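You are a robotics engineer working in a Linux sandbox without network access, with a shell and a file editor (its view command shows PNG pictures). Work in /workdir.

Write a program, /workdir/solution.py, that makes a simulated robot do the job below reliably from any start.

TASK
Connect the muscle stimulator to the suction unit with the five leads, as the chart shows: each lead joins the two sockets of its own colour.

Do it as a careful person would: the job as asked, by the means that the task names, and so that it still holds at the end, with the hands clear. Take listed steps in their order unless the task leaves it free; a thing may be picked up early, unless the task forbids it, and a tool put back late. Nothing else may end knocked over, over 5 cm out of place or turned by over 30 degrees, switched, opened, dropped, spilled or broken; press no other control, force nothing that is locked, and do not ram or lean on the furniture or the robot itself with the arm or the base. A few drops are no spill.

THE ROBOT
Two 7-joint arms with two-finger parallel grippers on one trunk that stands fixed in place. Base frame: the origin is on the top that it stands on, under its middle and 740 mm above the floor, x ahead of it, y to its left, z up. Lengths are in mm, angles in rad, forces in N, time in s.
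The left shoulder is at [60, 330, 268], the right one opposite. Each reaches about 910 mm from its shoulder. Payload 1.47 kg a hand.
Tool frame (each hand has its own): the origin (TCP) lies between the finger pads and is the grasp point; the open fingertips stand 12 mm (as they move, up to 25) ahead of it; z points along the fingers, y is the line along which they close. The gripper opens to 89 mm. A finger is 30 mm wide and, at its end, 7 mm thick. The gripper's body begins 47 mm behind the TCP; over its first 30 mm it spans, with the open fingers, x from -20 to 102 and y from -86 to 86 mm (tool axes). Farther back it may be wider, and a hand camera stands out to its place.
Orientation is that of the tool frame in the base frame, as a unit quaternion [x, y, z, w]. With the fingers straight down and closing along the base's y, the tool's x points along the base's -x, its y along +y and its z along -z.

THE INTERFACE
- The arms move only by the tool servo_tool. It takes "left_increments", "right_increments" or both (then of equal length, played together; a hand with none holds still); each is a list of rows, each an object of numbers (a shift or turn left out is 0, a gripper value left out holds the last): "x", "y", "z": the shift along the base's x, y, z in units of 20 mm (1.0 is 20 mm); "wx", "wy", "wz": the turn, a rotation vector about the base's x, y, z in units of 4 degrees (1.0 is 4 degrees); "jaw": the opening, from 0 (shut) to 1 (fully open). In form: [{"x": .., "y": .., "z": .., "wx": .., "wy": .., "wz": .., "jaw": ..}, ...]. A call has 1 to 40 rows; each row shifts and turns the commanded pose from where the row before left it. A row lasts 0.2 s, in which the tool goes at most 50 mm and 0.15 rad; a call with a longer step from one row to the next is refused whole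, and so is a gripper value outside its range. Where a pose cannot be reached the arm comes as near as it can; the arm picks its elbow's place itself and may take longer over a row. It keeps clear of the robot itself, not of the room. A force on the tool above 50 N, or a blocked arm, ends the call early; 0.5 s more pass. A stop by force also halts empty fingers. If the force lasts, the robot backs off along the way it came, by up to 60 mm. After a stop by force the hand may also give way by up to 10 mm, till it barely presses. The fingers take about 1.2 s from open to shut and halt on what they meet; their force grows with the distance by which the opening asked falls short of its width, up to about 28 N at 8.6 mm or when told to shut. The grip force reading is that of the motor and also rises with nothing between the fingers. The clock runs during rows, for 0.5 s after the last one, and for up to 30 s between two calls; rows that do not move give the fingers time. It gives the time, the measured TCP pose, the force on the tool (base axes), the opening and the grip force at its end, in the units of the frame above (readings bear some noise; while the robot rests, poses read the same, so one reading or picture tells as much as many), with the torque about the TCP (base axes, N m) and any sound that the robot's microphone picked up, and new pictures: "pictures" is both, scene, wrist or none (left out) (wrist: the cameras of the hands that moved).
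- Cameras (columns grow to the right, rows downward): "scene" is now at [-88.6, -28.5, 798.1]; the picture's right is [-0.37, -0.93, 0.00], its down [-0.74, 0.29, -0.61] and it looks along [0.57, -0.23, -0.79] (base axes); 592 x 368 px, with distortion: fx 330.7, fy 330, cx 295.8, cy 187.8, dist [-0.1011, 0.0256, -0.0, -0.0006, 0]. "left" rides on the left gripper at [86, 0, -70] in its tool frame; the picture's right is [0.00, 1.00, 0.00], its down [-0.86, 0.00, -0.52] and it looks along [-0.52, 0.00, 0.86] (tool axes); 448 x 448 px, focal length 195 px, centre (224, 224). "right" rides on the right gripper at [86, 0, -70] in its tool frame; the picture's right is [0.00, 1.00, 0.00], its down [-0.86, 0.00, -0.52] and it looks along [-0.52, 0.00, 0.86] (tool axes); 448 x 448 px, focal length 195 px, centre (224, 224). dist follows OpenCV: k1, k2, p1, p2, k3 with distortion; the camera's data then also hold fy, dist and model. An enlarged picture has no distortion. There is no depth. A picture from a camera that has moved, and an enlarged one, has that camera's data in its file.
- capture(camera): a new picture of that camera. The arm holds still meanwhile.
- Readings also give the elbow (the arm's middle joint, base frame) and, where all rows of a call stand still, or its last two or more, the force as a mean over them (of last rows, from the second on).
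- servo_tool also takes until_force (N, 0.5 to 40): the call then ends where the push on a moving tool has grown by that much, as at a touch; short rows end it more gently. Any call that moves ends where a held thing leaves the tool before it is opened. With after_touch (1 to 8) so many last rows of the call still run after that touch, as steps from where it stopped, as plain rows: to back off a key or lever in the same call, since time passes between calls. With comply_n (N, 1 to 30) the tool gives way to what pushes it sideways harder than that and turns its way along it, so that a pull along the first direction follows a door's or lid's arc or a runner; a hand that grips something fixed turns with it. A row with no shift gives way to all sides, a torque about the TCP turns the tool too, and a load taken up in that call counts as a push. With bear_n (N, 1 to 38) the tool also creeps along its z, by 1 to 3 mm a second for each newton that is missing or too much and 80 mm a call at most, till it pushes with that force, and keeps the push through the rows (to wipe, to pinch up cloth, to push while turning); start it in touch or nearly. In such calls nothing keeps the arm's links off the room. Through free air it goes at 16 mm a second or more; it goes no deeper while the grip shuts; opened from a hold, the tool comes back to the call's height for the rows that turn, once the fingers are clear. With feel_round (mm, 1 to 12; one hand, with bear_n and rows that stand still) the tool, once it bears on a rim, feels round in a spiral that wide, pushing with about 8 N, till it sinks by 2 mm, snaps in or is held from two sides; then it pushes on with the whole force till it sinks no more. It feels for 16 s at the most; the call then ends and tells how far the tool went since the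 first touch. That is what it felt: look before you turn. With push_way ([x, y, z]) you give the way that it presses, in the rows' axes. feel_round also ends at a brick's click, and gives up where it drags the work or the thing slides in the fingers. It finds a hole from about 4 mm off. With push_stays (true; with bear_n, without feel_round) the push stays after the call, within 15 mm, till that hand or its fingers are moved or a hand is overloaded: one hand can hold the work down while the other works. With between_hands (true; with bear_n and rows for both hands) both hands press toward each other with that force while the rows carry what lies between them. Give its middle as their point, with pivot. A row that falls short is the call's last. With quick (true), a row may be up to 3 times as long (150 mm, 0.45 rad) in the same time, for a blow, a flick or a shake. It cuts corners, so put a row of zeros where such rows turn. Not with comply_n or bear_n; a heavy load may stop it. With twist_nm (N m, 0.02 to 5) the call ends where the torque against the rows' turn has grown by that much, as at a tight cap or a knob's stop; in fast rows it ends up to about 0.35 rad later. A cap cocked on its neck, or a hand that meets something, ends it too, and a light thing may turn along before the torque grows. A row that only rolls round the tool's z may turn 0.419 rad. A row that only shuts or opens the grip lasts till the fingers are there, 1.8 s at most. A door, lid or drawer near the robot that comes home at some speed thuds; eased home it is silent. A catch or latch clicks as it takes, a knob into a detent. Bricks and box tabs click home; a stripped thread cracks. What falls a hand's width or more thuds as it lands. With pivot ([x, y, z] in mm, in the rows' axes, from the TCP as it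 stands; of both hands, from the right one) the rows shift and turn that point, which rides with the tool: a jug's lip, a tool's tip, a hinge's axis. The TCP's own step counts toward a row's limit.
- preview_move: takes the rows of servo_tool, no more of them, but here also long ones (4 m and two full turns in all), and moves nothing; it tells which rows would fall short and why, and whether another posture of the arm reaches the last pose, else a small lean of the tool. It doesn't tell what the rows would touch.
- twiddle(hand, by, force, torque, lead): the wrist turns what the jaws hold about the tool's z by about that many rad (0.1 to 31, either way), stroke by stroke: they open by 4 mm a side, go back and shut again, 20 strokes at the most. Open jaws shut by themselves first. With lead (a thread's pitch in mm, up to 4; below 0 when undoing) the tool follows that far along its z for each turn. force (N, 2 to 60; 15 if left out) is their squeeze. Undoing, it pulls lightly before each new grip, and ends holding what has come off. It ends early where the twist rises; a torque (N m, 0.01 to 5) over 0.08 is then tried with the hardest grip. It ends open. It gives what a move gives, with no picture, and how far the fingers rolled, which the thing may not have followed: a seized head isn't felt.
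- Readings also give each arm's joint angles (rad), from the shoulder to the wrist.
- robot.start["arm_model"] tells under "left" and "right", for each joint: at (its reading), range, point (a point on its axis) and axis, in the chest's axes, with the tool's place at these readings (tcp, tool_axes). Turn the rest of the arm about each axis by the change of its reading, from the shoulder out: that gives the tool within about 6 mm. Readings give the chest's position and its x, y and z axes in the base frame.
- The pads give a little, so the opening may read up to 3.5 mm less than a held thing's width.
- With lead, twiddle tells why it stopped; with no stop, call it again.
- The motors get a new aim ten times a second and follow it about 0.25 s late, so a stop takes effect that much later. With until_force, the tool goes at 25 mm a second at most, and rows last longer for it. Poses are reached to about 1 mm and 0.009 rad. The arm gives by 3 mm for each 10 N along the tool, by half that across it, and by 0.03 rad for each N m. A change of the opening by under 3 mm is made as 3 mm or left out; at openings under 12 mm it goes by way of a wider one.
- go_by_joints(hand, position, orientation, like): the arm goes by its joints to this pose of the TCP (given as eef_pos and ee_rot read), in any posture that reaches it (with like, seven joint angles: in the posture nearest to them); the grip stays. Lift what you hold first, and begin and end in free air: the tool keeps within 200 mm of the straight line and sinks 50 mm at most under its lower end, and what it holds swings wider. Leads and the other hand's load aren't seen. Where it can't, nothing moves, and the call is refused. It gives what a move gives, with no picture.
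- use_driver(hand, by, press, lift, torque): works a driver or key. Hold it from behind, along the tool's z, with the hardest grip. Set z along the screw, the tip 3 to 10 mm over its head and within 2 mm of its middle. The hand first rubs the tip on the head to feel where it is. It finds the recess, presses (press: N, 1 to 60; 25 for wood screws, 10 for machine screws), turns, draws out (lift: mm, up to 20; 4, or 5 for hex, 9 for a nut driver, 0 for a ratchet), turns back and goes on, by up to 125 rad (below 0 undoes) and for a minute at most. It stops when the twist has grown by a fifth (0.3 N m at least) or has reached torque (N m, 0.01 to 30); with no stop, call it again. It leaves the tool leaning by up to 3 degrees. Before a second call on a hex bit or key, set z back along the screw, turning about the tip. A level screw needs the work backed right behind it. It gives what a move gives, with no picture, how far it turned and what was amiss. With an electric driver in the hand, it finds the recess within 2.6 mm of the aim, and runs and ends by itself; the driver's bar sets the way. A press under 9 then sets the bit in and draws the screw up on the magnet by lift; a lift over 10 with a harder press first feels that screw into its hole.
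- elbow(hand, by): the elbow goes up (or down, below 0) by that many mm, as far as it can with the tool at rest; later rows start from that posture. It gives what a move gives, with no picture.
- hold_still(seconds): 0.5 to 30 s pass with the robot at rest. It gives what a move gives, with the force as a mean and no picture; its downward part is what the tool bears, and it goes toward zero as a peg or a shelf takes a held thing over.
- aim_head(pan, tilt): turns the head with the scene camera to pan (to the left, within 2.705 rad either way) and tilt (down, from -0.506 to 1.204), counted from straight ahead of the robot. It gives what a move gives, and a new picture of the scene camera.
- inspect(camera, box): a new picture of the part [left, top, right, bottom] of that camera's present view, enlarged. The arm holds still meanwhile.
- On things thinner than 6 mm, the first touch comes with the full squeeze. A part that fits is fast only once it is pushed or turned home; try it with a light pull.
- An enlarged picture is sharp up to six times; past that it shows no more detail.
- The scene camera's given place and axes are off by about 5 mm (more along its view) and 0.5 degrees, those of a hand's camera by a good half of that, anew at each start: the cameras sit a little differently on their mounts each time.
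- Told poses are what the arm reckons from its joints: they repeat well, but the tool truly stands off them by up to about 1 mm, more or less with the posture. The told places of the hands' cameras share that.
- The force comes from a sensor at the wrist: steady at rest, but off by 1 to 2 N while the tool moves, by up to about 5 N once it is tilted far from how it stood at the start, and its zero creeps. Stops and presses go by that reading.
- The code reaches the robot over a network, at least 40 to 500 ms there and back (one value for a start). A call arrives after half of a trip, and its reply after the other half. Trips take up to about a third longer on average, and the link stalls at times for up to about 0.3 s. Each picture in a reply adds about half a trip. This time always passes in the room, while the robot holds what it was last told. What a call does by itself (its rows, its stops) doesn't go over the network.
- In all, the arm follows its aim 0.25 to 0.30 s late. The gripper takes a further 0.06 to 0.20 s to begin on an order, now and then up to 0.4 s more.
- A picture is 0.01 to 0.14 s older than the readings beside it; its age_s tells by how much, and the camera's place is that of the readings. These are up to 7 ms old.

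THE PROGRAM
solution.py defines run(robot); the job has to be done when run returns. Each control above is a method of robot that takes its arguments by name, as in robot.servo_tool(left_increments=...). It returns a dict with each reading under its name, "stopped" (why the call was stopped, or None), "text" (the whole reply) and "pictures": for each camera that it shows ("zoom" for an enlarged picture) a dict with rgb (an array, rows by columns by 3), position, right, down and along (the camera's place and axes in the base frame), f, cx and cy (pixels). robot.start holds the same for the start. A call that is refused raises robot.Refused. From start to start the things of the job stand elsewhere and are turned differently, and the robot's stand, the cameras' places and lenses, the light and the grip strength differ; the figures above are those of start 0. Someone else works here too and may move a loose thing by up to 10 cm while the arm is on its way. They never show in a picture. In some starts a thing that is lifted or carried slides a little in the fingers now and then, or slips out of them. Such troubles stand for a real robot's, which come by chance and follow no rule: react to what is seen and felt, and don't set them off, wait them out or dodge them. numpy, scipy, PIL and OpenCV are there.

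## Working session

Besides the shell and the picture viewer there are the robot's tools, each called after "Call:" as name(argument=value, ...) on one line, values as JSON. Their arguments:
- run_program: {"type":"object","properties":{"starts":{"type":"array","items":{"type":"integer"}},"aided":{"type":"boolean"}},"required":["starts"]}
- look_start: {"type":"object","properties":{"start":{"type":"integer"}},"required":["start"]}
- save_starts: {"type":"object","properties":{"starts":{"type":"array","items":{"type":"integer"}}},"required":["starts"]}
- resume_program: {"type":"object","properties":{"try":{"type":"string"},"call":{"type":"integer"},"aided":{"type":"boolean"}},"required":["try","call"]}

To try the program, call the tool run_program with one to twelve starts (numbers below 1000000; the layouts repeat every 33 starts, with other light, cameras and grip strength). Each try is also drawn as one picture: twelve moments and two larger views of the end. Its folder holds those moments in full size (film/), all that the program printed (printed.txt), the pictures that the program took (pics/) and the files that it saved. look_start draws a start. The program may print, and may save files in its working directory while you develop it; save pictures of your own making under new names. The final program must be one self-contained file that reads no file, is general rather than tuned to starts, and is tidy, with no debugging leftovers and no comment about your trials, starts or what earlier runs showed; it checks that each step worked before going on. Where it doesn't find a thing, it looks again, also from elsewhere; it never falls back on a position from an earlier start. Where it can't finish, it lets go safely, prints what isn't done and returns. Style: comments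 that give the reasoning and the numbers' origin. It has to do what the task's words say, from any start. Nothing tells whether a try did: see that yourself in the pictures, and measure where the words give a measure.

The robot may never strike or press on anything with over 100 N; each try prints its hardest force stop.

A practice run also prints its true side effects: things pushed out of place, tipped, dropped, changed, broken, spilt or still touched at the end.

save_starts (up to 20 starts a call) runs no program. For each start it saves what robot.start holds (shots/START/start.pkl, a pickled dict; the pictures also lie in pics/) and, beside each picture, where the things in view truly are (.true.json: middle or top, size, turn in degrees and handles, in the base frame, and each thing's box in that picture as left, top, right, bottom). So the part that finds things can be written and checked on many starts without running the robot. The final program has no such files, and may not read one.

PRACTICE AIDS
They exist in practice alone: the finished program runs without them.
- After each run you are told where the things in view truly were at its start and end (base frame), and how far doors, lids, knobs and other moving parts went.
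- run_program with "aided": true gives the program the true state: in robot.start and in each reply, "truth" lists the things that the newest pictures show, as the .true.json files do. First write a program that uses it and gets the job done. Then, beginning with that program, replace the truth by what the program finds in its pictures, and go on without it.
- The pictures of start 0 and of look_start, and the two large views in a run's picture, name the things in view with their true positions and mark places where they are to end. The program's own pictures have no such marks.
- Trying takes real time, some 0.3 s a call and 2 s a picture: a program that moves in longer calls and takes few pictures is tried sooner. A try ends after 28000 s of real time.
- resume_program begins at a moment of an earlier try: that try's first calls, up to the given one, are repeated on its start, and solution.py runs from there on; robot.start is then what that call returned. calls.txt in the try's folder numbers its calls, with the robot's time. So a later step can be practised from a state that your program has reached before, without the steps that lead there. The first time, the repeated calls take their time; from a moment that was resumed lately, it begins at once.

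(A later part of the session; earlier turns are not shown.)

View /workdir/v/sheetR.png

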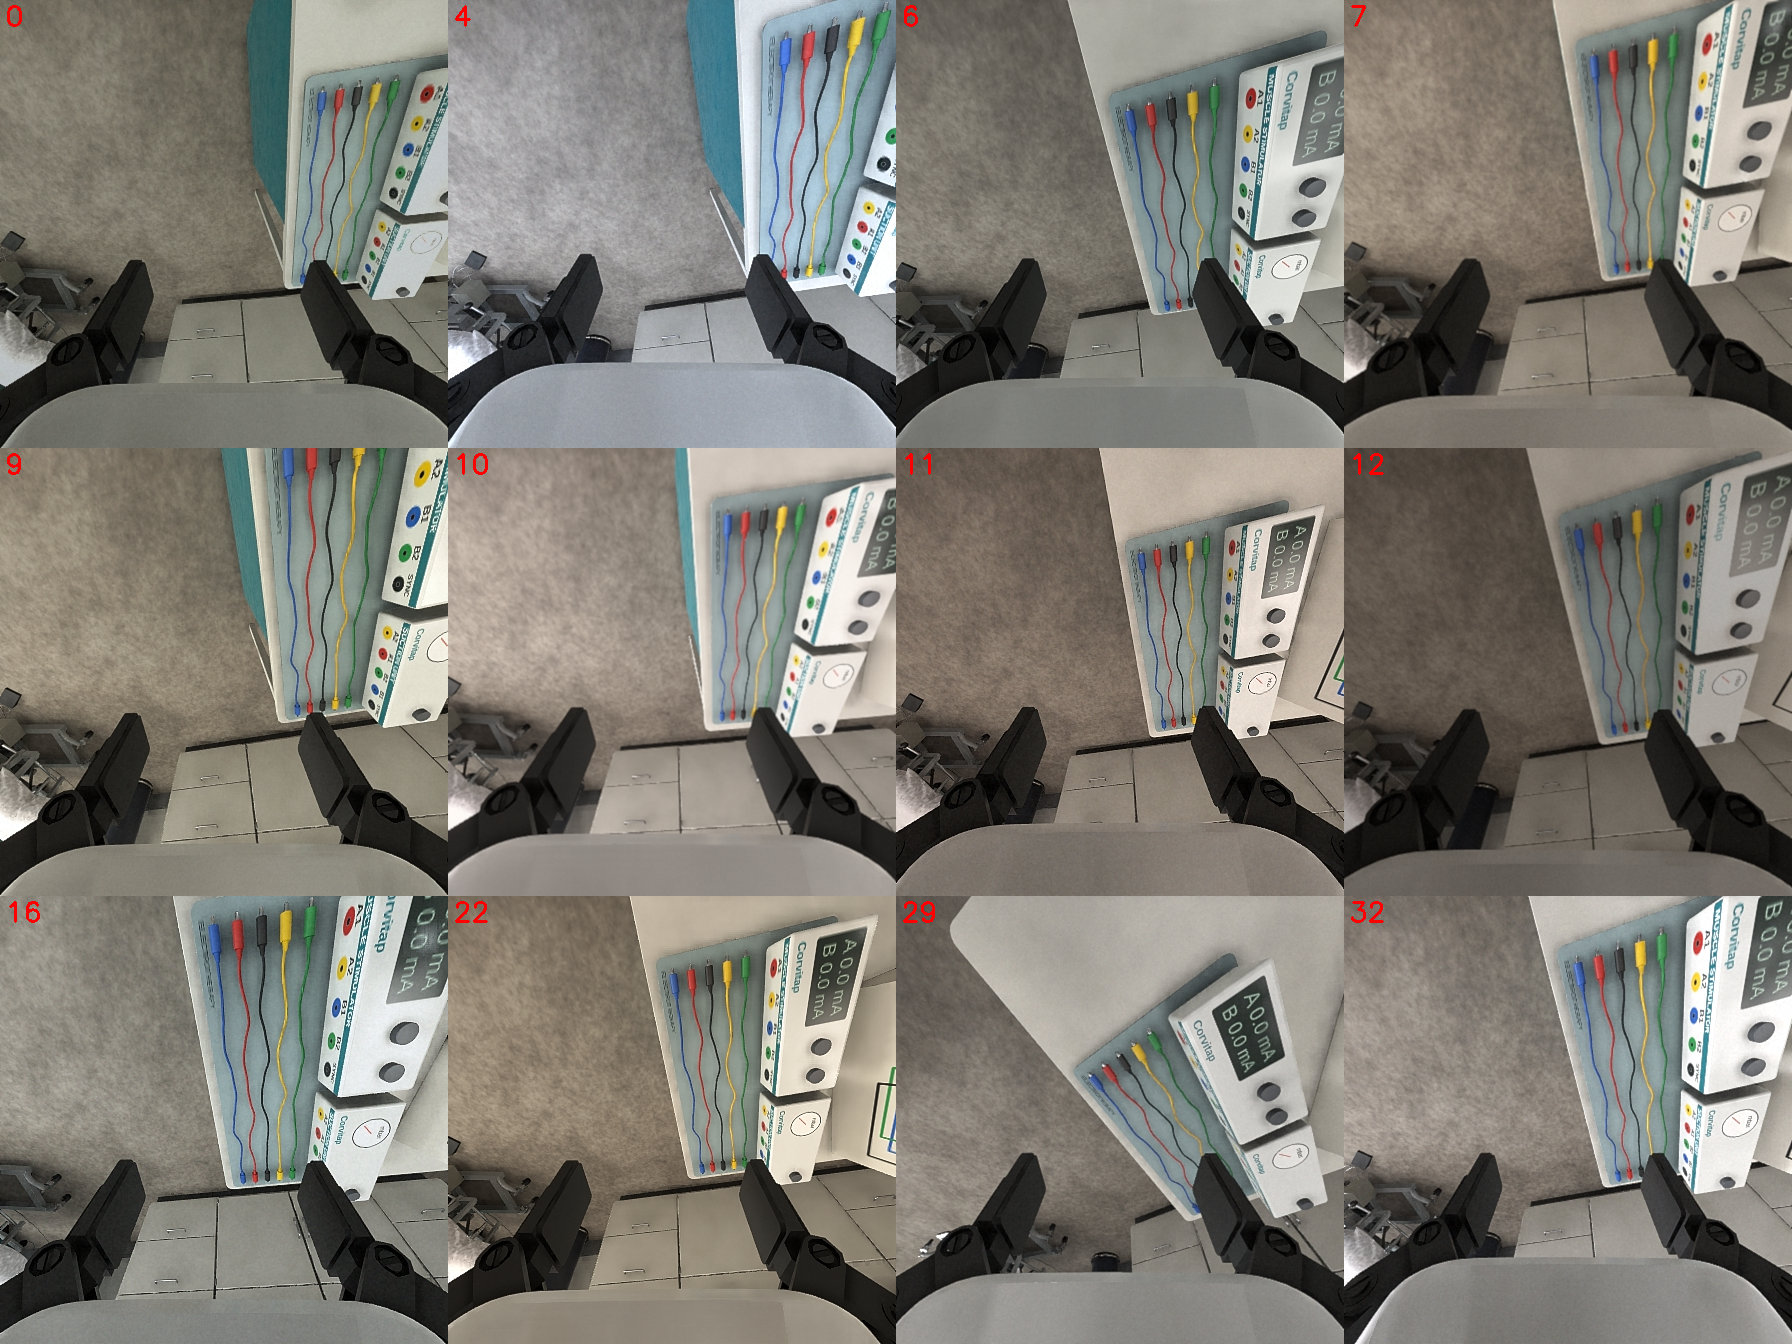

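View /workdir/v/sheet2.png

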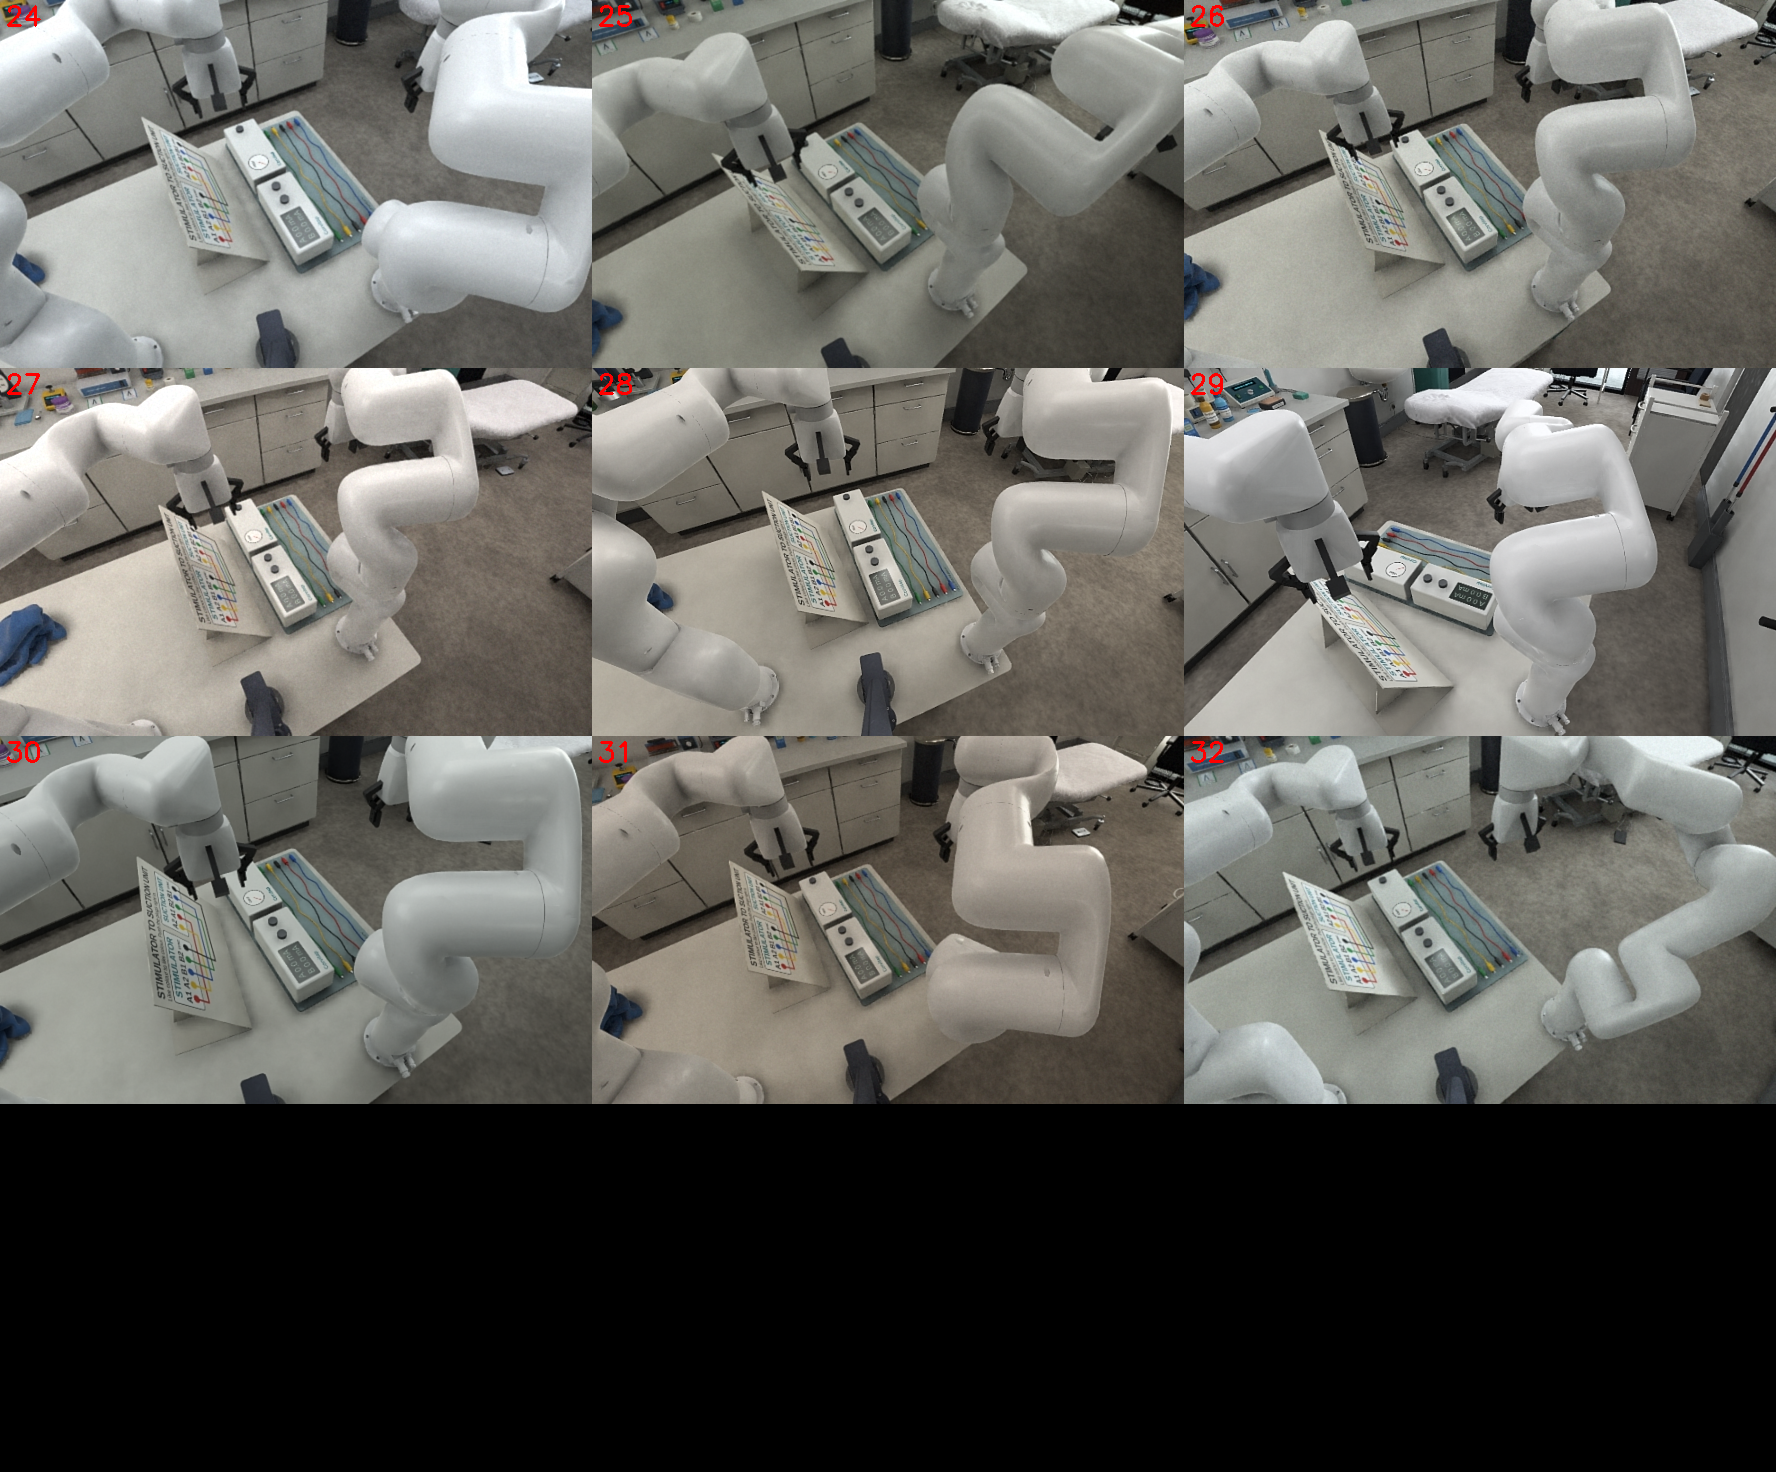

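```bash
cd /workdir; cat > base.py <<'E'
import numpy as np, cv2, pickle
from scipy.spatial.transform import Rotation as Rot
UP=np.array([0,0,1.])
def unit(v): v=np.asarray(v,float); return v/np.linalg.norm(v)
def head(az): return np.array([np.cos(az),np.sin(az),0.])
def tool_R(az,tilt):
    a=head(az); x=-np.cos(tilt)*a-np.sin(tilt)*UP; z=np.sin(tilt)*a-np.cos(tilt)*UP
    return np.column_stack([x,np.cross(z,x),z])
class Arm:
    def __init__(s,robot,side='right'):
        s.robot=robot; s.side=side; s.last=robot.start
    @property
    def p(s): return np.array(s.last[s.side+'_eef_pos'],float)
    @property
    def R(s): return Rot.from_quat(s.last[s.side+'_ee_rot']).as_matrix()
    def rows(s,p,R,step=35,turn=0.12,jaw=None,p0=None,R0=None):
        p0=s.p if p0 is None else p0; R0=s.R if R0 is None else R0
        d=np.asarray(p,float)-p0; w=Rot.from_matrix(R@R0.T).as_rotvec()
        n=int(max(1,np.ceil(np.linalg.norm(d)/step),np.ceil(np.linalg.norm(w)/turn)))
        r=dict(zip(['x','y','z','wx','wy','wz'],map(float,np.r_[d/n/20,np.degrees(w)/n/4])))
        if jaw is not None: r['jaw']=jaw/89.
        return [dict(r) for _ in range(n)]
    def run(s,rows,**k):
        s.last=s.robot.servo_tool(**{s.side+'_increments':rows},**k); return s.last
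    def go(s,p,R=None,step=35,turn=0.12,jaw=None,**k):
        R=s.R if R is None else R
        r=s.run(s.rows(p,R,step,turn,jaw),**k)
        print('go',np.round(p,1),'err',np.round(s.p-p,1),np.round(np.degrees(Rot.from_matrix(s.R@R.T).as_rotvec()),2),'F',r[s.side+'_contact_force'],'w',r[s.side+'_width'],r['stopped'],r[s.side+'_joint angles'],'t',r['t'])
        return r
E
cat base.py > solution.py; cat >> solution.py <<'E'
def run(robot):
    A=Arm(robot)
    yaw=np.radians(7.7); U=head(yaw); V=head(yaw+np.pi/2)
    O=np.array([480.,-266.5,0])+60*V
    B=lambda u,v,z:O+u*U+v*V+z*UP
    out=[]
    def snap(box=None):
        r=robot.capture(camera='right') if box is None else robot.inspect(camera='right',box=box)
        out.append(r); return r
    A.go(B(0,-120,250),tool_R(yaw+np.pi/2,0)); r=snap(); print(r['text']); print(r.get('truth'))
    snap([0,0,448,448])
    snap([112,0,336,224])
    A.go(B(-130,-60,110),tool_R(yaw+np.pi/2,0.3)); snap(); snap([112,60,336,284]); snap([186,130,262,206])
    A.go(B(-130,-20,90),tool_R(yaw+np.pi/2,0.3)); snap(); snap([112,100,336,324])
    A.go(B(130,-60,110),tool_R(yaw+np.pi/2,0.3)); snap()
    A.go(B(228,-60,130),tool_R(yaw+np.pi/2,0.0)); snap()
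    A.go(B(228,-60,80),tool_R(yaw+np.pi/2,0.0)); snap(); snap([150,50,300,200])
    A.go(B(228,-60,100),tool_R(yaw,0.3)); snap(); snap([150,50,300,200])
    r=A.go(B(228,-60,100),tool_R(yaw,0.3),jaw=24); print(r['text']); snap()
    r=robot.inspect(camera='scene',box=[90,110,240,340])
    pickle.dump(out,open('out.pkl','wb'))
E
```

```text
(no output)
```

Call:
run_program(starts=[0], aided=true)

```text
start 0: the program ran to its end; ended at 18 s after 24 calls; force stops 0; side effects: none; picture: runs/004_start0/film.png
truly, at the start (base frame, mm): red lead middle [484.0, -297.0, 13.0]; red plug middle [258.0, -328.0, 17.0], turned 98.0 degrees; red plug middle [711.0, -267.0, 17.0], turned 99.0 degrees; yellow lead middle [476.0, -236.0, 13.0]; yellow plug middle [250.0, -266.0, 17.0], turned 98.0 degrees; yellow plug middle [703.0, -205.0, 17.0], turned -83.0 degrees; blue lead middle [489.0, -329.0, 13.0]; blue plug middle [262.0, -359.0, 17.0], turned 100.0 degrees; blue plug middle [715.0, -298.0, 17.0], turned -83.0 degrees; green lead middle [472.0, -205.0, 13.0]; green plug middle [245.0, -236.0, 17.0], turned 98.0 degrees; green plug middle [699.0, -175.0, 17.0], turned -83.0 degrees; black lead middle [480.0, -266.0, 13.0]; black plug middle [254.0, -297.0, 17.0], turned 101.0 degrees; black plug middle [707.0, -236.0, 17.0], turned -83.0 degrees; wiring chart middle [420.0, 122.0, 133.0], turned -11.0 degrees
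truly, at the end (base frame, mm): red lead middle [484.0, -297.0, 13.0]; red plug middle [711.0, -267.0, 17.0], turned 99.0 degrees; yellow lead middle [476.0, -236.0, 13.0]; yellow plug middle [250.0, -266.0, 17.0], turned 98.0 degrees; yellow plug middle [703.0, -205.0, 17.0], turned -83.0 degrees; blue lead middle [489.0, -329.0, 13.0]; blue plug middle [715.0, -298.0, 17.0], turned -83.0 degrees; green lead middle [472.0, -205.0, 13.0]; green plug middle [245.0, -236.0, 17.0], turned 98.0 degrees; green plug middle [699.0, -175.0, 17.0], turned -83.0 degrees; black lead middle [480.0, -266.0, 13.0]; black plug middle [254.0, -297.0, 17.0], turned 101.0 degrees; black plug middle [707.0, -236.0, 17.0], turned -83.0 degrees; suction unit middle [589.0, -101.0, 59.0], turned 8.0 degrees; electrotherapy board middle [472.0, -207.0, 5.0], turned 8.0 degrees; muscle stimulator middle [332.0, -135.0, 59.0], turned 8.0 degrees
_top_z': [10.0, 24.0]}, {'name': 'black lead', 'centre': [480.0, -266.0, 13.0], 'corners': [[275.0, -294.0, 17.0], [686.0, -239.0, 17.0], [686.0, -239.0, 17.0], [275.0, -294.0, 17.0]], 'top_z': 17.0}, {'name': 'black plug', 'centre': [254.0, -297.0, 17.0], 'size': [14.0, 14.0, 48.0], 'yaw': 101.0, 'tilt': 90, 'foot_top_z': [10.0, 24.0]}, {'name': 'black plug', 'centre': [707.0, -236.0, 17.0], 'size': [14.0, 14.0, 48.0], 'yaw': -83.0, 'tilt': 90, 'foot_top_z': [10.0, 24.0]}, {'name': 'electrotherapy board', 'centre': [472.0, -207.0, 5.0], 'size': [540.0, 300.0, 10.0], 'yaw': 8.0, 'tilt': 0, 'foot_top_z': [0.0, 10.0]}]
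go [ 351.2 -283.9  110. ] err [-0.3 -0.7  0.4] [-0.15 -0.11 -0.01] F [0.0, 0.0, 0.3] w 88.8 None [-0.339, -0.387, 0.33, 2.773, 0.557, 0.871, 1.009] t 5.9
go [ 345.8 -244.3   90. ] err [-0.1  0.6 -0.1] [-0.15  0.07 -0.06] F [0.0, 0.2, -0.2] w 88.8 None [-0.257, -0.34, 0.414, 2.805, 0.649, 0.763, 1.072] t 7.4
go [ 608.8 -249.1  110. ] err [ 0.6 -1.  -0.7] [0.26 0.14 0.19] F [0.0, -0.2, 0.1] w 88.8 None [-0.288, 0.468, 0.374, 1.829, 0.176, 0.909, 1.374] t 9.9
go [ 705.9 -236.   130. ] err [-0.1  0.5  1.2] [-0.08 -0.09  0.17] F [0.8, 0.0, 0.6] w 88.8 None [0.005, 0.735, 0.209, 1.281, -0.155, 1.141, 1.662] t 11.2
go [ 705.9 -236.    80. ] err [-0.   0.1 -0.7] [-0.08 -0.09  0.17] F [0.0, 0.2, 0.2] w 88.8 None [0.012, 0.792, 0.192, 1.337, -0.162, 1.026, 1.667] t 12.4
go [ 705.9 -236.   100. ] err [-0.3 -0.3  0.2] [ 0.19 -0.08 -0.48] F [-0.4, 0.5, 0.0] w 88.8 None [0.281, 0.572, -0.154, 1.744, 0.148, 0.532, 3.063] t 16.1
go [ 705.9 -236.   100. ] err [-0.1 -0.2 -0.1] [-0.13 -0.01  0.06] F [0.1, 0.1, 0.1] w 23.7 None [0.283, 0.574, -0.155, 1.74, 0.143, 0.538, 3.058] t 17.8
t: 17.8
left_eef_pos: [343.9, 405.2, 382.2]
left_ee_rot: [-0.001, 1.0, -0.001, 0.0]
left_contact_force: [0.1, 0.0, -0.1]
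left_ft_torque: [0.0, 0.01, 0.0]
left_width: 88.8
left_grip_force: 0.1
left_joint angles: [1.314, -1.148, -0.681, 2.053, -0.691, 2.025, -2.496]
left_elbow: [28.0, 580.9, 425.0]
right_eef_pos: [705.8, -236.2, 99.9]
right_ee_rot: [-0.067, 0.986, 0.009, 0.149]
right_contact_force: [0.1, 0.1, 0.1]
right_ft_torque: [-0.03, 0.02, 0.0]
right_width: 23.7
right_grip_force: 0.0
right_joint angles: [0.283, 0.574, -0.155, 1.74, 0.143, 0.538, 3.058]
right_elbow: [256.9, -280.9, 486.0]
right joints allow a turn about the tool's z of: [0.524, -6.283]
chest position: [-0.1, 0.1, 268.1]
chest axes: [[1.0, 0.0, 0.0], [0.0, 1.0, 0.0], [0.0, 0.0, 1.0]]
head pan, tilt: [-0.379, 0.916]
```

```bash
cd /workdir; ls runs/004_start0 runs/004_start0/pics; cat runs/004_start0/calls.txt | cut -c1-150 | head -30; head -c 1800 runs/004_start0/printed.txt; cat > mont.py <<'E'
import sys, numpy as np, cv2
def mont(files,out,cols=3,size=600):
    ims=[]
    for f in files:
        im=cv2.imread(f) if isinstance(f,str) else f
        s=size/max(im.shape[:2]); im=cv2.resize(im,None,fx=s,fy=s,interpolation=cv2.INTER_AREA if s<1 else cv2.INTER_CUBIC)
        c=np.zeros((size,size,3),np.uint8); c[:im.shape[0],:im.shape[1]]=im[:size,:size]
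        if isinstance(f,str): cv2.putText(c,f.split('/')[-1],(4,16),0,0.5,(0,0,255),1)
        ims.append(c)
    while len(ims)%cols: ims.append(np.zeros_like(ims[0]))
    cv2.imwrite(out,np.vstack([np.hstack(ims[i:i+cols]) for i in range(0,len(ims),cols)]))
if __name__=='__main__':
    mont(sys.argv[4:],sys.argv[1],int(sys.argv[2]),int(sys.argv[3]))
E
python3 - <<'E'
import pickle
o=pickle.load(open('/workdir/runs/004_start0/out.pkl','rb'))
for r in o:
    for c,p in r['pictures'].items(): print(c,p['rgb'].shape,p['f'],p['cx'],p['cy'],p['along'],list(p.keys()) if r is o[1] else '')
E
```

```text
runs/004_start0:
calls.txt
film
film.png
out.pkl
pics
printed.txt
solution.py

runs/004_start0/pics:
000_left.json
000_left.png
000_right.json
000_right.png
000_scene.json
000_scene.png
002_right.json
002_right.png
003_zoom.json
003_zoom.png
004_zoom.json
004_zoom.png
007_right.json
007_right.png
008_zoom.json
008_zoom.png
009_zoom.json
009_zoom.png
011_right.json
011_right.png
012_zoom.json
012_zoom.png
014_right.json
014_right.png
017_right.json
017_right.png
019_right.json
019_right.png
020_zoom.json
020_zoom.png
022_right.json
022_right.png
024_zoom.json
024_zoom.png
026_right.json
026_right.png
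027_zoom.json
027_zoom.png
1 3.7 s servo_tool
2 3.8 s capture
3 3.9 s inspect
4 4.1 s inspect
5 5.9 s servo_tool
6 6.0 s capture
7 6.2 s inspect
8 6.3 s inspect
9 7.4 s servo_tool
10 7.5 s capture
11 7.6 s inspect
12 9.9 s servo_tool
13 10.0 s capture
14 11.2 s servo_tool
15 11.3 s capture
16 12.4 s servo_tool
17 12.5 s capture
18 12.6 s inspect
19 16.1 s servo_tool
20 16.3 s capture
21 16.4 s inspect
22 17.8 s servo_tool
23 17.9 s capture
24 18.0 s inspect
go [ 488. -326.  250.] err [-0.   1.2  0. ] [ 0.09 -0.08 -0.16] F [0.0, -0.1, -0.4] w 88.8 None [-0.485, -0.173, 0.466, 2.143, 0.086, 1.154, 1.381] t 3.7
taken
[{'name': 'red lead', 'centre': [484.0, -297.0, 13.0], 'corners': [[279.0, -325.0, 17.0], [690.0, -270.0, 17.0], [690.0, -270.0, 17.0], [279.0, -325.0, 17.0]], 'top_z': 17.0}, {'name': 'red plug', 'centre': [258.0, -328.0, 17.0], 'size': [14.0, 14.0, 48.0], 'yaw': 98.0, 'tilt': 90, 'foot_top_z': [10.0, 24.0]}, {'name': 'red plug', 'centre': [711.0, -267.0, 17.0], 'size': [14.0, 14.0, 48.0], 'yaw': 99.0, 'tilt': 90, 'foot_top_z': [10.0, 24.0]}, {'name': 'yellow lead', 'centre': [476.0, -236.0, 13.0], 'corners': [[271.0, -264.0, 17.0], [681.0, -208.0, 17.0], [681.0, -208.0, 17.0], [271.0, -264.0, 17.0]], 'top_z': 17.0}, {'name': 'yellow plug', 'centre': [250.0, -266.0, 17.0], 'size': [14.0, 14.0, 48.0], 'yaw': 98.0, 'tilt': 90, 'foot_top_z': [10.0, 24.0]}, {'name': 'yellow plug', 'centre': [703.0, -205.0, 17.0], 'size': [14.0, 14.0, 48.0], 'yaw': -83.0, 'tilt': 90, 'foot_top_z': [10.0, 24.0]}, {'name': 'blue lead', 'centre': [489.0, -329.0, 13.0], 'corners': [[283.0, -356.0, 17.0], [694.0, -300.0, 17.0], [694.0, -300.0, 17.0], [283.0, -356.0, 17.0]], 'top_z': 17.0}, {'name': 'blue plug', 'centre': [262.0, -359.0, 17.0], 'size': [14.0, 14.0, 48.0], 'yaw': 100.0, 'tilt':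 90, 'foot_top_z': [10.0, 24.0]}, {'name': 'blue plug', 'centre': [715.0, -298.0, 17.0], 'size': [14.0, 14.0, 48.0], 'yaw': -83.0, 'tilt': 90, 'foot_top_z': [10.0, 24.0]}, {'name': 'green lead', 'centre': [472.0, -205.0, 13.0], 'corners': [[267.0, -233.0, 17.0], [677.0, -178.0, 17.0], [677.0, -178.0, 17.0], [267.0, -233.0, 17.0]], 'top_z': 17.0}, {'name': 'green plug', 'centre': [245.0, -236.0, 17.0], 'size': [14.0, 14.0, 48.0], 'yaw': 98.0, 'tilt': 9right (448, 448, 3) 195.3 224.0 224.0 [-0.0653  0.5112 -0.857 ] 
zoom (448, 448, 3) 195.3 224.0 224.0 [-0.0678  0.5126 -0.8559] ['position', 'right', 'down', 'along', 'f', 'cx', 'cy', 'age_s', 'rgb']
zoom (448, 448, 3) 390.6 224.0 448.0 [-0.0686  0.5133 -0.8555] 
right (448, 448, 3) 195.3 224.0 224.0 [-0.0993  0.7377 -0.6678] 
zoom (448, 448, 3) 390.6 224.0 328.0 [-0.0996  0.7376 -0.6678] 
zoom (448, 448, 3) 1151.2 224.0 554.1 [-0.0999  0.7375 -0.6679] 
right (448, 448, 3) 195.3 224.0 224.0 [-0.1013  0.737  -0.6682] 
zoom (448, 448, 3) 390.6 224.0 248.0 [-0.1013  0.7372 -0.668 ] 
right (448, 448, 3) 195.3 224.0 224.0 [-0.104   0.7428 -0.6615] 
right (448, 448, 3) 195.3 224.0 224.0 [-0.0698  0.51   -0.8574] 
right (448, 448, 3) 195.3 224.0 224.0 [-0.0687  0.5104 -0.8571] 
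zoom (448, 448, 3) 583.3 221.0 519.7 [-0.0688  0.5104 -0.8571] 
right (448, 448, 3) 195.3 224.0 224.0 [ 0.7421  0.0978 -0.6631] 
zoom (448, 448, 3) 583.3 221.0 519.7 [ 0.7421  0.0983 -0.6631] 
right (448, 448, 3) 195.3 224.0 224.0 [ 0.74    0.1    -0.6652] 
```

```bash
cd /workdir; P=runs/004_start0/pics; python3 mont.py v/m.png 4 448 $P/002_right.png $P/007_right.png $P/008_zoom.png $P/009_zoom.png $P/011_right.png $P/012_zoom.png $P/014_right.png $P/019_right.png $P/020_zoom.png $P/024_zoom.png $P/026_right.png $P/027_zoom.png
```

```text
(no output)
```

View /workdir/v/m.png

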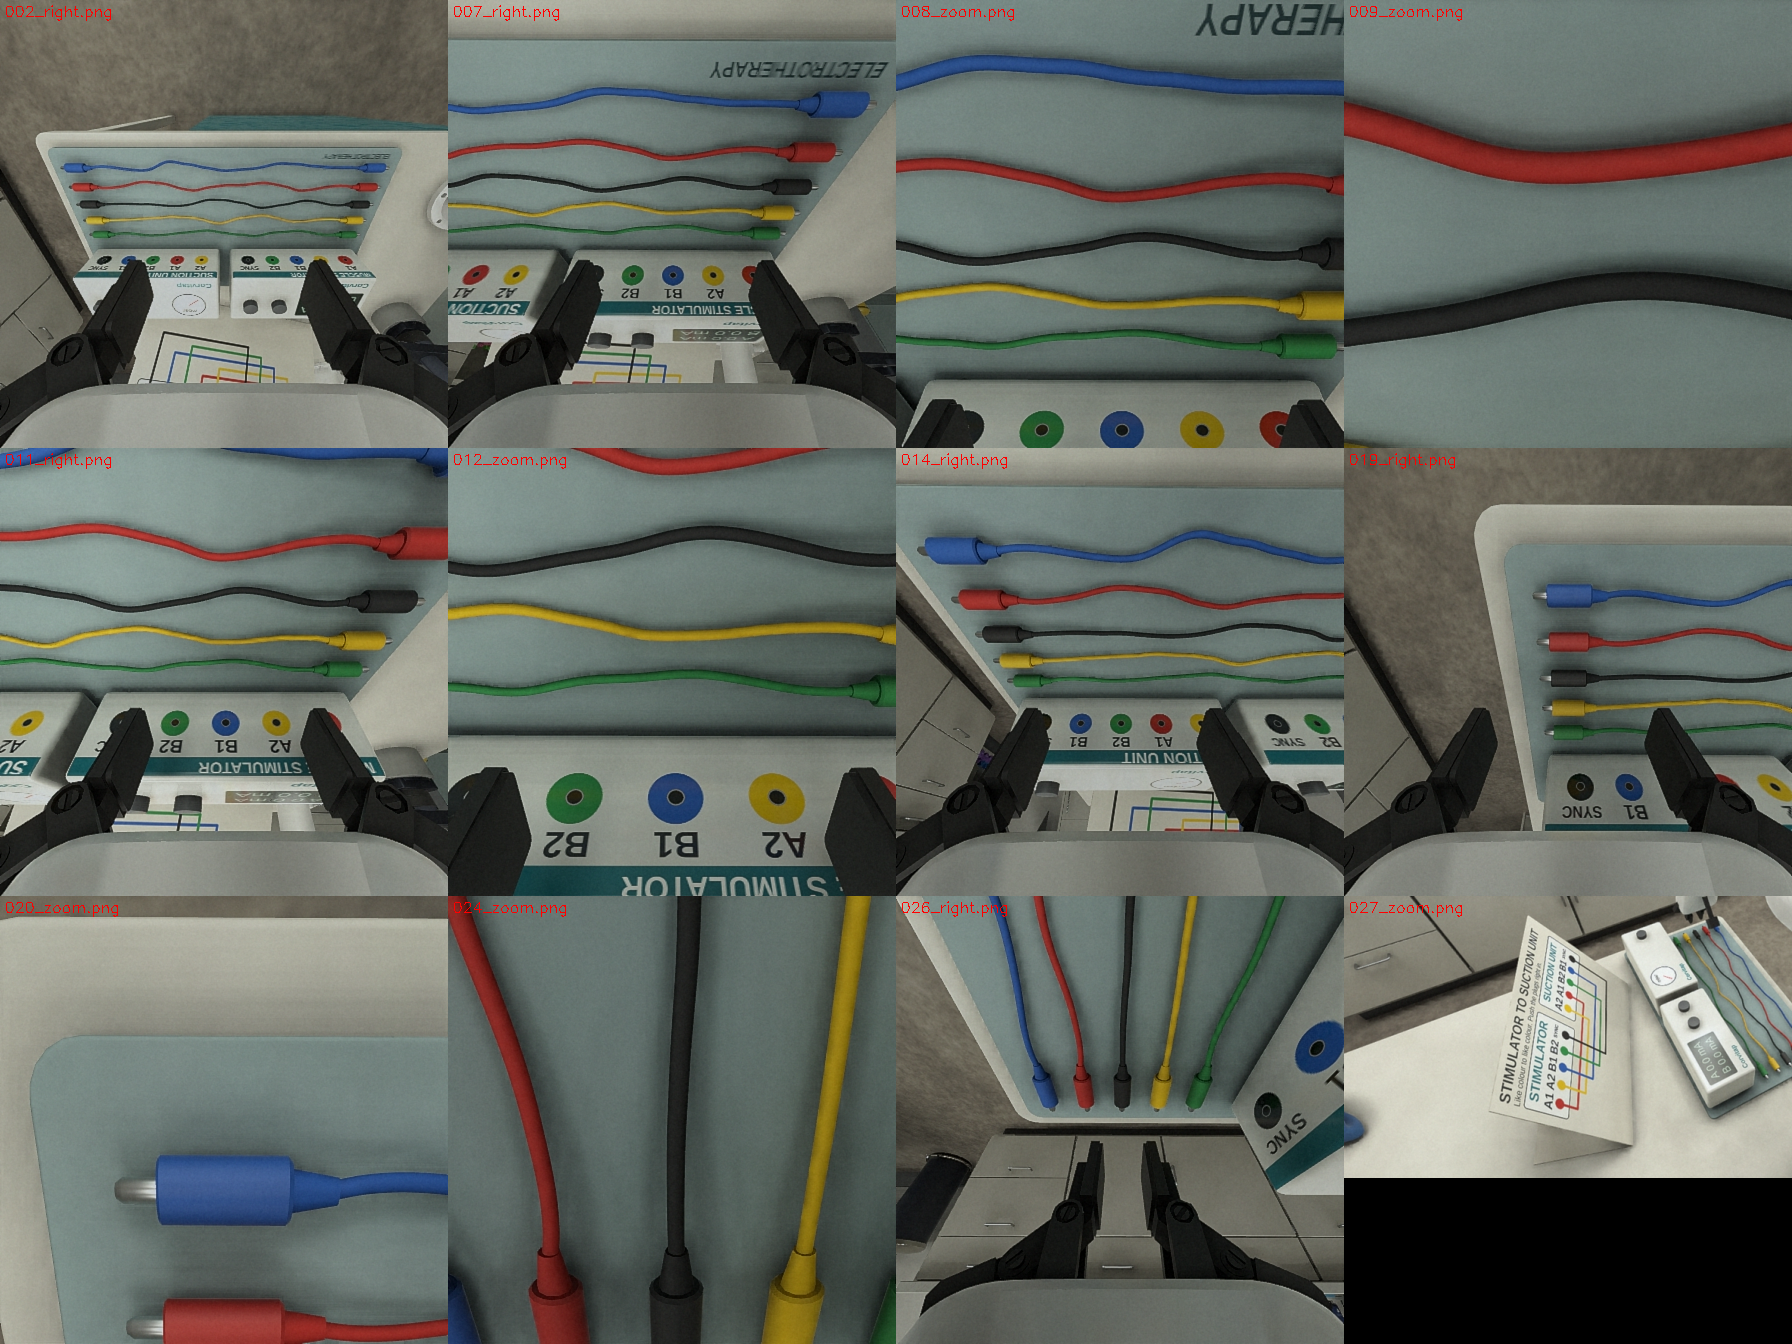

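```bash
cd /workdir; cat > m1.py <<'E'
from base import *
from PIL import Image
o=pickle.load(open('/workdir/runs/004_start0/out.pkl','rb'))
P=[list(r['pictures'].values())[0] for r in o]
print(o[0].keys())
yaw=np.radians(7.7); U=head(yaw); V=head(yaw+np.pi/2)
O=np.array([472.,-207,0])
def proj(p,X):
    d=X-p['position']; z=d@p['along']
    return np.stack([p['cx']+p['f']*(d@p['right'])/z,p['cy']+p['f']*(d@p['down'])/z],-1)
def rect(p,org,e1,e2,w,h,s):
    a,b=np.meshgrid(np.arange(0,w,1/s),np.arange(0,h,1/s))
    X=org+a[...,None]*e1+b[...,None]*e2
    q=proj(p,X).astype(np.float32)-0.5
    return cv2.remap(p['rgb'],q[...,0],q[...,1],cv2.INTER_CUBIC)
rows=[]
for i,u0 in [(3,-250),(6,-250),(7,-250),(8,10),(10,10)]:
    im=rect(P[i],O+u0*U+35*V+100*UP,U,-UP,240,90,3)
    for u in range(0,240,20): cv2.line(im,(u*3,260),(u*3,270),(255,0,0))
    for z in range(0,90,10): cv2.line(im,(0,z*3),(10,z*3),(255,0,0))
    rows.append(im)
im=rect(P[11],O+195*U-104*V+17*UP,U,-V,72,27,10)
for u in range(0,72,5): cv2.line(im,(u*10,260),(u*10,270),(255,0,0))
for z in range(0,27,5): cv2.line(im,(0,z*10),(10,z*10),(255,0,0))
rows.append(im)
Image.fromarray(np.vstack([np.hstack(rows[i:i+2]) for i in (0,2,4)])).save('v/m.png')
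E
python3 m1.py
```

```text
dict_keys(['stopped', 'text', 'taken', 'truth', 'pictures'])
```

View /workdir/v/m.png

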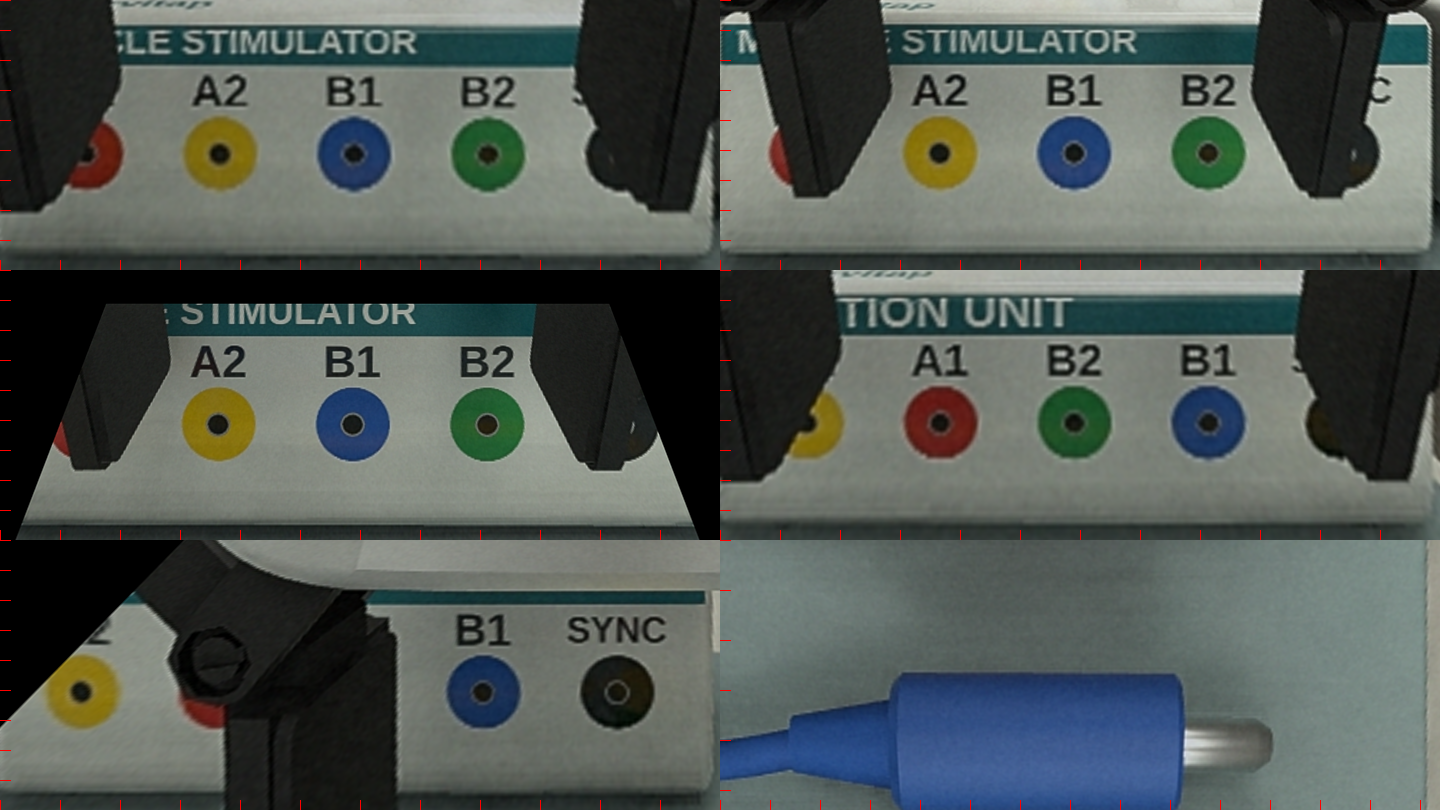

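```bash
cd /workdir; cat base.py > solution.py; cat >> solution.py <<'E'
def run(robot):
    A=Arm(robot)
    yaw=np.radians(7.7); U=head(yaw); V=head(yaw+np.pi/2)
    O=np.array([472.,-207,0])
    B=lambda u,v,z:O+u*U+v*V+z*UP
    out=[]
    def snap(box=None,name='green plug'):
        r=robot.capture(camera='right') if box is None else robot.inspect(camera='right',box=box)
        r['tool']=(A.p,A.R); out.append(r)
        if box is None: print('   ',[(t['centre'],t['yaw'],t['tilt']) for t in r['truth'] if t['name']==name])
        return r
    A.go(B(0,-120,200),tool_R(yaw+np.pi/2,0),jaw=24)
    R=tool_R(yaw+np.pi,0)
    c=np.array([245.,-236,17]); a=-U
    g=c+a*(14-4-15)
    A.go(g+80*UP,R); snap()
    A.go(g+30*UP,R); snap()
    r=A.go(g+14*UP,R,step=3,until_force=4); print(r['text'][-600:])
    A.go(A.p+1.2*UP,R)
    r=A.run([{'jaw':0.}]); print(r['right_width'],r['right_grip_force'],A.p,r['t'])
    snap(); snap([174,200,274,300])
    A.go(A.p+40*UP,R); snap(); snap([174,200,274,300])
    R=tool_R(yaw+np.pi/2,0)
    A.go(B(-86.5,35-29-25,49+19+10),R); snap()
    A.go(B(-86.5,35-29-8,49+19),R); snap(); snap([174,200,274,300])
    for i in range(12):
        r=A.go(B(-86.5,35-29-8+(i+1)*2,49+19),R,step=2,until_force=25); print('      ',r['right_ft_torque'],[l for l in r['text'].split('\n') if 'sound' in l or 'hear' in l])
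        if i%3==2: snap([174,200,274,300])
        if np.linalg.norm(r['right_contact_force'])>25: break
    print(r['text'])
    snap(); snap([174,200,274,300])
    r=A.run([{'jaw':0.28}]); print(r['right_contact_force'])
    A.go(A.p+60*UP,R); snap(); snap([174,150,274,250])
    pickle.dump(out,open('out.pkl','wb'))
E
```

```text
(no output)
```

Call:
run_program(starts=[0], aided=true)

```text
start 0: the program ran to its end; ended at 33 s after 40 calls; force stops 1, the hardest at 101 N; side effects: none; picture: runs/005_start0/film.png
truly, at the start (base frame, mm): red lead middle [484.0, -297.0, 13.0]; red plug middle [258.0, -328.0, 17.0], turned 98.0 degrees; red plug middle [711.0, -267.0, 17.0], turned 99.0 degrees; yellow lead middle [476.0, -236.0, 13.0]; yellow plug middle [250.0, -266.0, 17.0], turned 98.0 degrees; yellow plug middle [703.0, -205.0, 17.0], turned -83.0 degrees; blue lead middle [489.0, -329.0, 13.0]; blue plug middle [262.0, -359.0, 17.0], turned 100.0 degrees; blue plug middle [715.0, -298.0, 17.0], turned -83.0 degrees; green lead middle [472.0, -205.0, 13.0]; green plug middle [245.0, -236.0, 17.0], turned 98.0 degrees; green plug middle [699.0, -175.0, 17.0], turned -83.0 degrees; black lead middle [480.0, -266.0, 13.0]; black plug middle [254.0, -297.0, 17.0], turned 101.0 degrees; black plug middle [707.0, -236.0, 17.0], turned -83.0 degrees; wiring chart middle [420.0, 122.0, 133.0], turned -11.0 degrees
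truly, at the end (base frame, mm): red lead middle [484.0, -297.0, 13.0]; red plug middle [258.0, -328.0, 17.0], turned 98.0 degrees; red plug middle [711.0, -267.0, 17.0], turned 99.0 degrees; yellow lead middle [476.0, -236.0, 13.0]; yellow plug middle [250.0, -266.0, 17.0], turned 98.0 degrees; yellow plug middle [703.0, -205.0, 17.0], turned -83.0 degrees; blue lead middle [489.0, -329.0, 13.0]; blue plug middle [262.0, -359.0, 17.0], turned 99.0 degrees; green lead middle [472.0, -205.0, 13.0]; green plug middle [245.0, -236.0, 17.0], turned 98.0 degrees; green plug middle [699.0, -175.0, 17.0], turned -83.0 degrees; black lead middle [480.0, -266.0, 13.0]; black plug middle [254.0, -297.0, 17.0], turned 99.0 degrees; black plug middle [707.0, -236.0, 17.0], turned -83.0 degrees; muscle stimulator middle [332.0, -135.0, 59.0], turned 8.0 degrees; electrotherapy board middle [472.0, -207.0, 5.0], turned 8.0 degrees
t 22.9
       [-0.03, 0.0, -0.01] []
go [ 384.9 -208.7   68. ] err [ 0.3 -0.2  0.3] [ 0.17 -0.15 -0.16] F [-0.4, 0.0, 0.1] w 0.0 None [-0.422, -0.136, 0.803, 2.679, 0.19, 0.562, 1.651] t 23.7
       [-0.01, -0.06, 0.0] []
go [ 384.7 -206.7   68. ] err [-0.5  0.7  0.2] [-0.25  0.06 -0.16] F [-0.1, 0.1, 0.0] w 0.0 None [-0.422, -0.134, 0.815, 2.676, 0.176, 0.567, 1.676] t 24.9
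       [-0.01, -0.02, 0.0] []
go [ 384.4 -204.7   68. ] err [-0.  -0.8 -1.2] [ 0.25 -0.06  0.49] F [-0.1, 0.2, 0.3] w 0.0 None [-0.419, -0.131, 0.81, 2.679, 0.185, 0.557, 1.656] t 25.7
       [-0.04, -0.01, 0.01] []
go [ 384.1 -202.7   68. ] err [0.3 0.3 1.2] [-0.25  0.06 -0.16] F [0.0, 0.1, 0.4] w 0.0 None [-0.419, -0.134, 0.819, 2.67, 0.176, 0.572, 1.686] t 26.7
       [-0.03, 0.0, -0.01] []
go [ 383.9 -200.8   68. ] err [-0.1  0.1 -0.7] [ 0.26 -0.23 -0.16] F [-0.3, 0.3, 0.2] w 0.0 None [-0.415, -0.129, 0.819, 2.676, 0.185, 0.559, 1.681] t 27.9
       [-0.05, -0.05, 0.0] []
go [ 383.6 -198.8   68. ] err [-0.1 -0.8  0.4] [-0.25  0.06 -0.32] F [-0.9, -2.3, 1.1] w 0.0 None [-0.417, -0.131, 0.824, 2.669, 0.173, 0.571, 1.698] t 28.9
       [0.01, -0.05, 0.04] []
go [ 383.3 -196.8   68. ] err [ 0.4 -2.7  0.2] [0.06 0.25 0.09] F [-1.9, -9.0, 4.0] w 0.0 None [-0.415, -0.127, 0.82, 2.669, 0.178, 0.571, 1.686] t 30.0
       [0.13, -0.09, 0.04] []
t: 30.0
left_eef_pos: [343.9, 405.1, 382.2]
left_ee_rot: [-0.001, 1.0, -0.001, 0.0]
left_contact_force: [0.2, 0.1, -0.1]
left_ft_torque: [-0.01, 0.03, 0.0]
left_width: 88.8
left_grip_force: 0.1
left_joint angles: [1.314, -1.148, -0.681, 2.053, -0.691, 2.025, -2.496]
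left_elbow: [28.0, 580.9, 425.0]
right_eef_pos: [383.7, -199.5, 68.2]
right_ee_rot: [0.753, -0.657, -0.002, 0.001]
right_contact_force: [-1.9, -9.0, 4.0]
right_ft_torque: [0.13, -0.09, 0.04]
right_width: 0.0
right_grip_force: 19.8
right_joint angles: [-0.415, -0.127, 0.82, 2.669, 0.178, 0.571, 1.686]
right_elbow: [73.8, -294.0, 563.0]
right joints allow a turn about the tool's z of: [1.92, -4.712]
chest position: [-0.1, 0.1, 268.1]
chest axes: [[1.0, 0.0, 0.0001], [0.0, 1.0, 0.0], [-0.0001, 0.0, 1.0]]
head pan, tilt: [-0.379, 0.916]
stops so far: 1, the hardest at 101 N
    [([245.0, -236.0, 17.0], 98.0, 90), ([699.0, -175.0, 17.0], -83.0, 90)]
[0.0, 0.1, 0.0]
go [ 383.7 -199.4  128. ] err [-0.3  4.   0. ] [-0.06 -0.25  0.17] F [0.0, 0.4, -0.1] w 24.8 None [-0.339, -0.335, 0.742, 2.609, 0.309, 0.803, 1.592] t 33.0
    [([245.0, -236.0, 17.0], 98.0, 90), ([699.0, -175.0, 17.0], -83.0, 90)]
```

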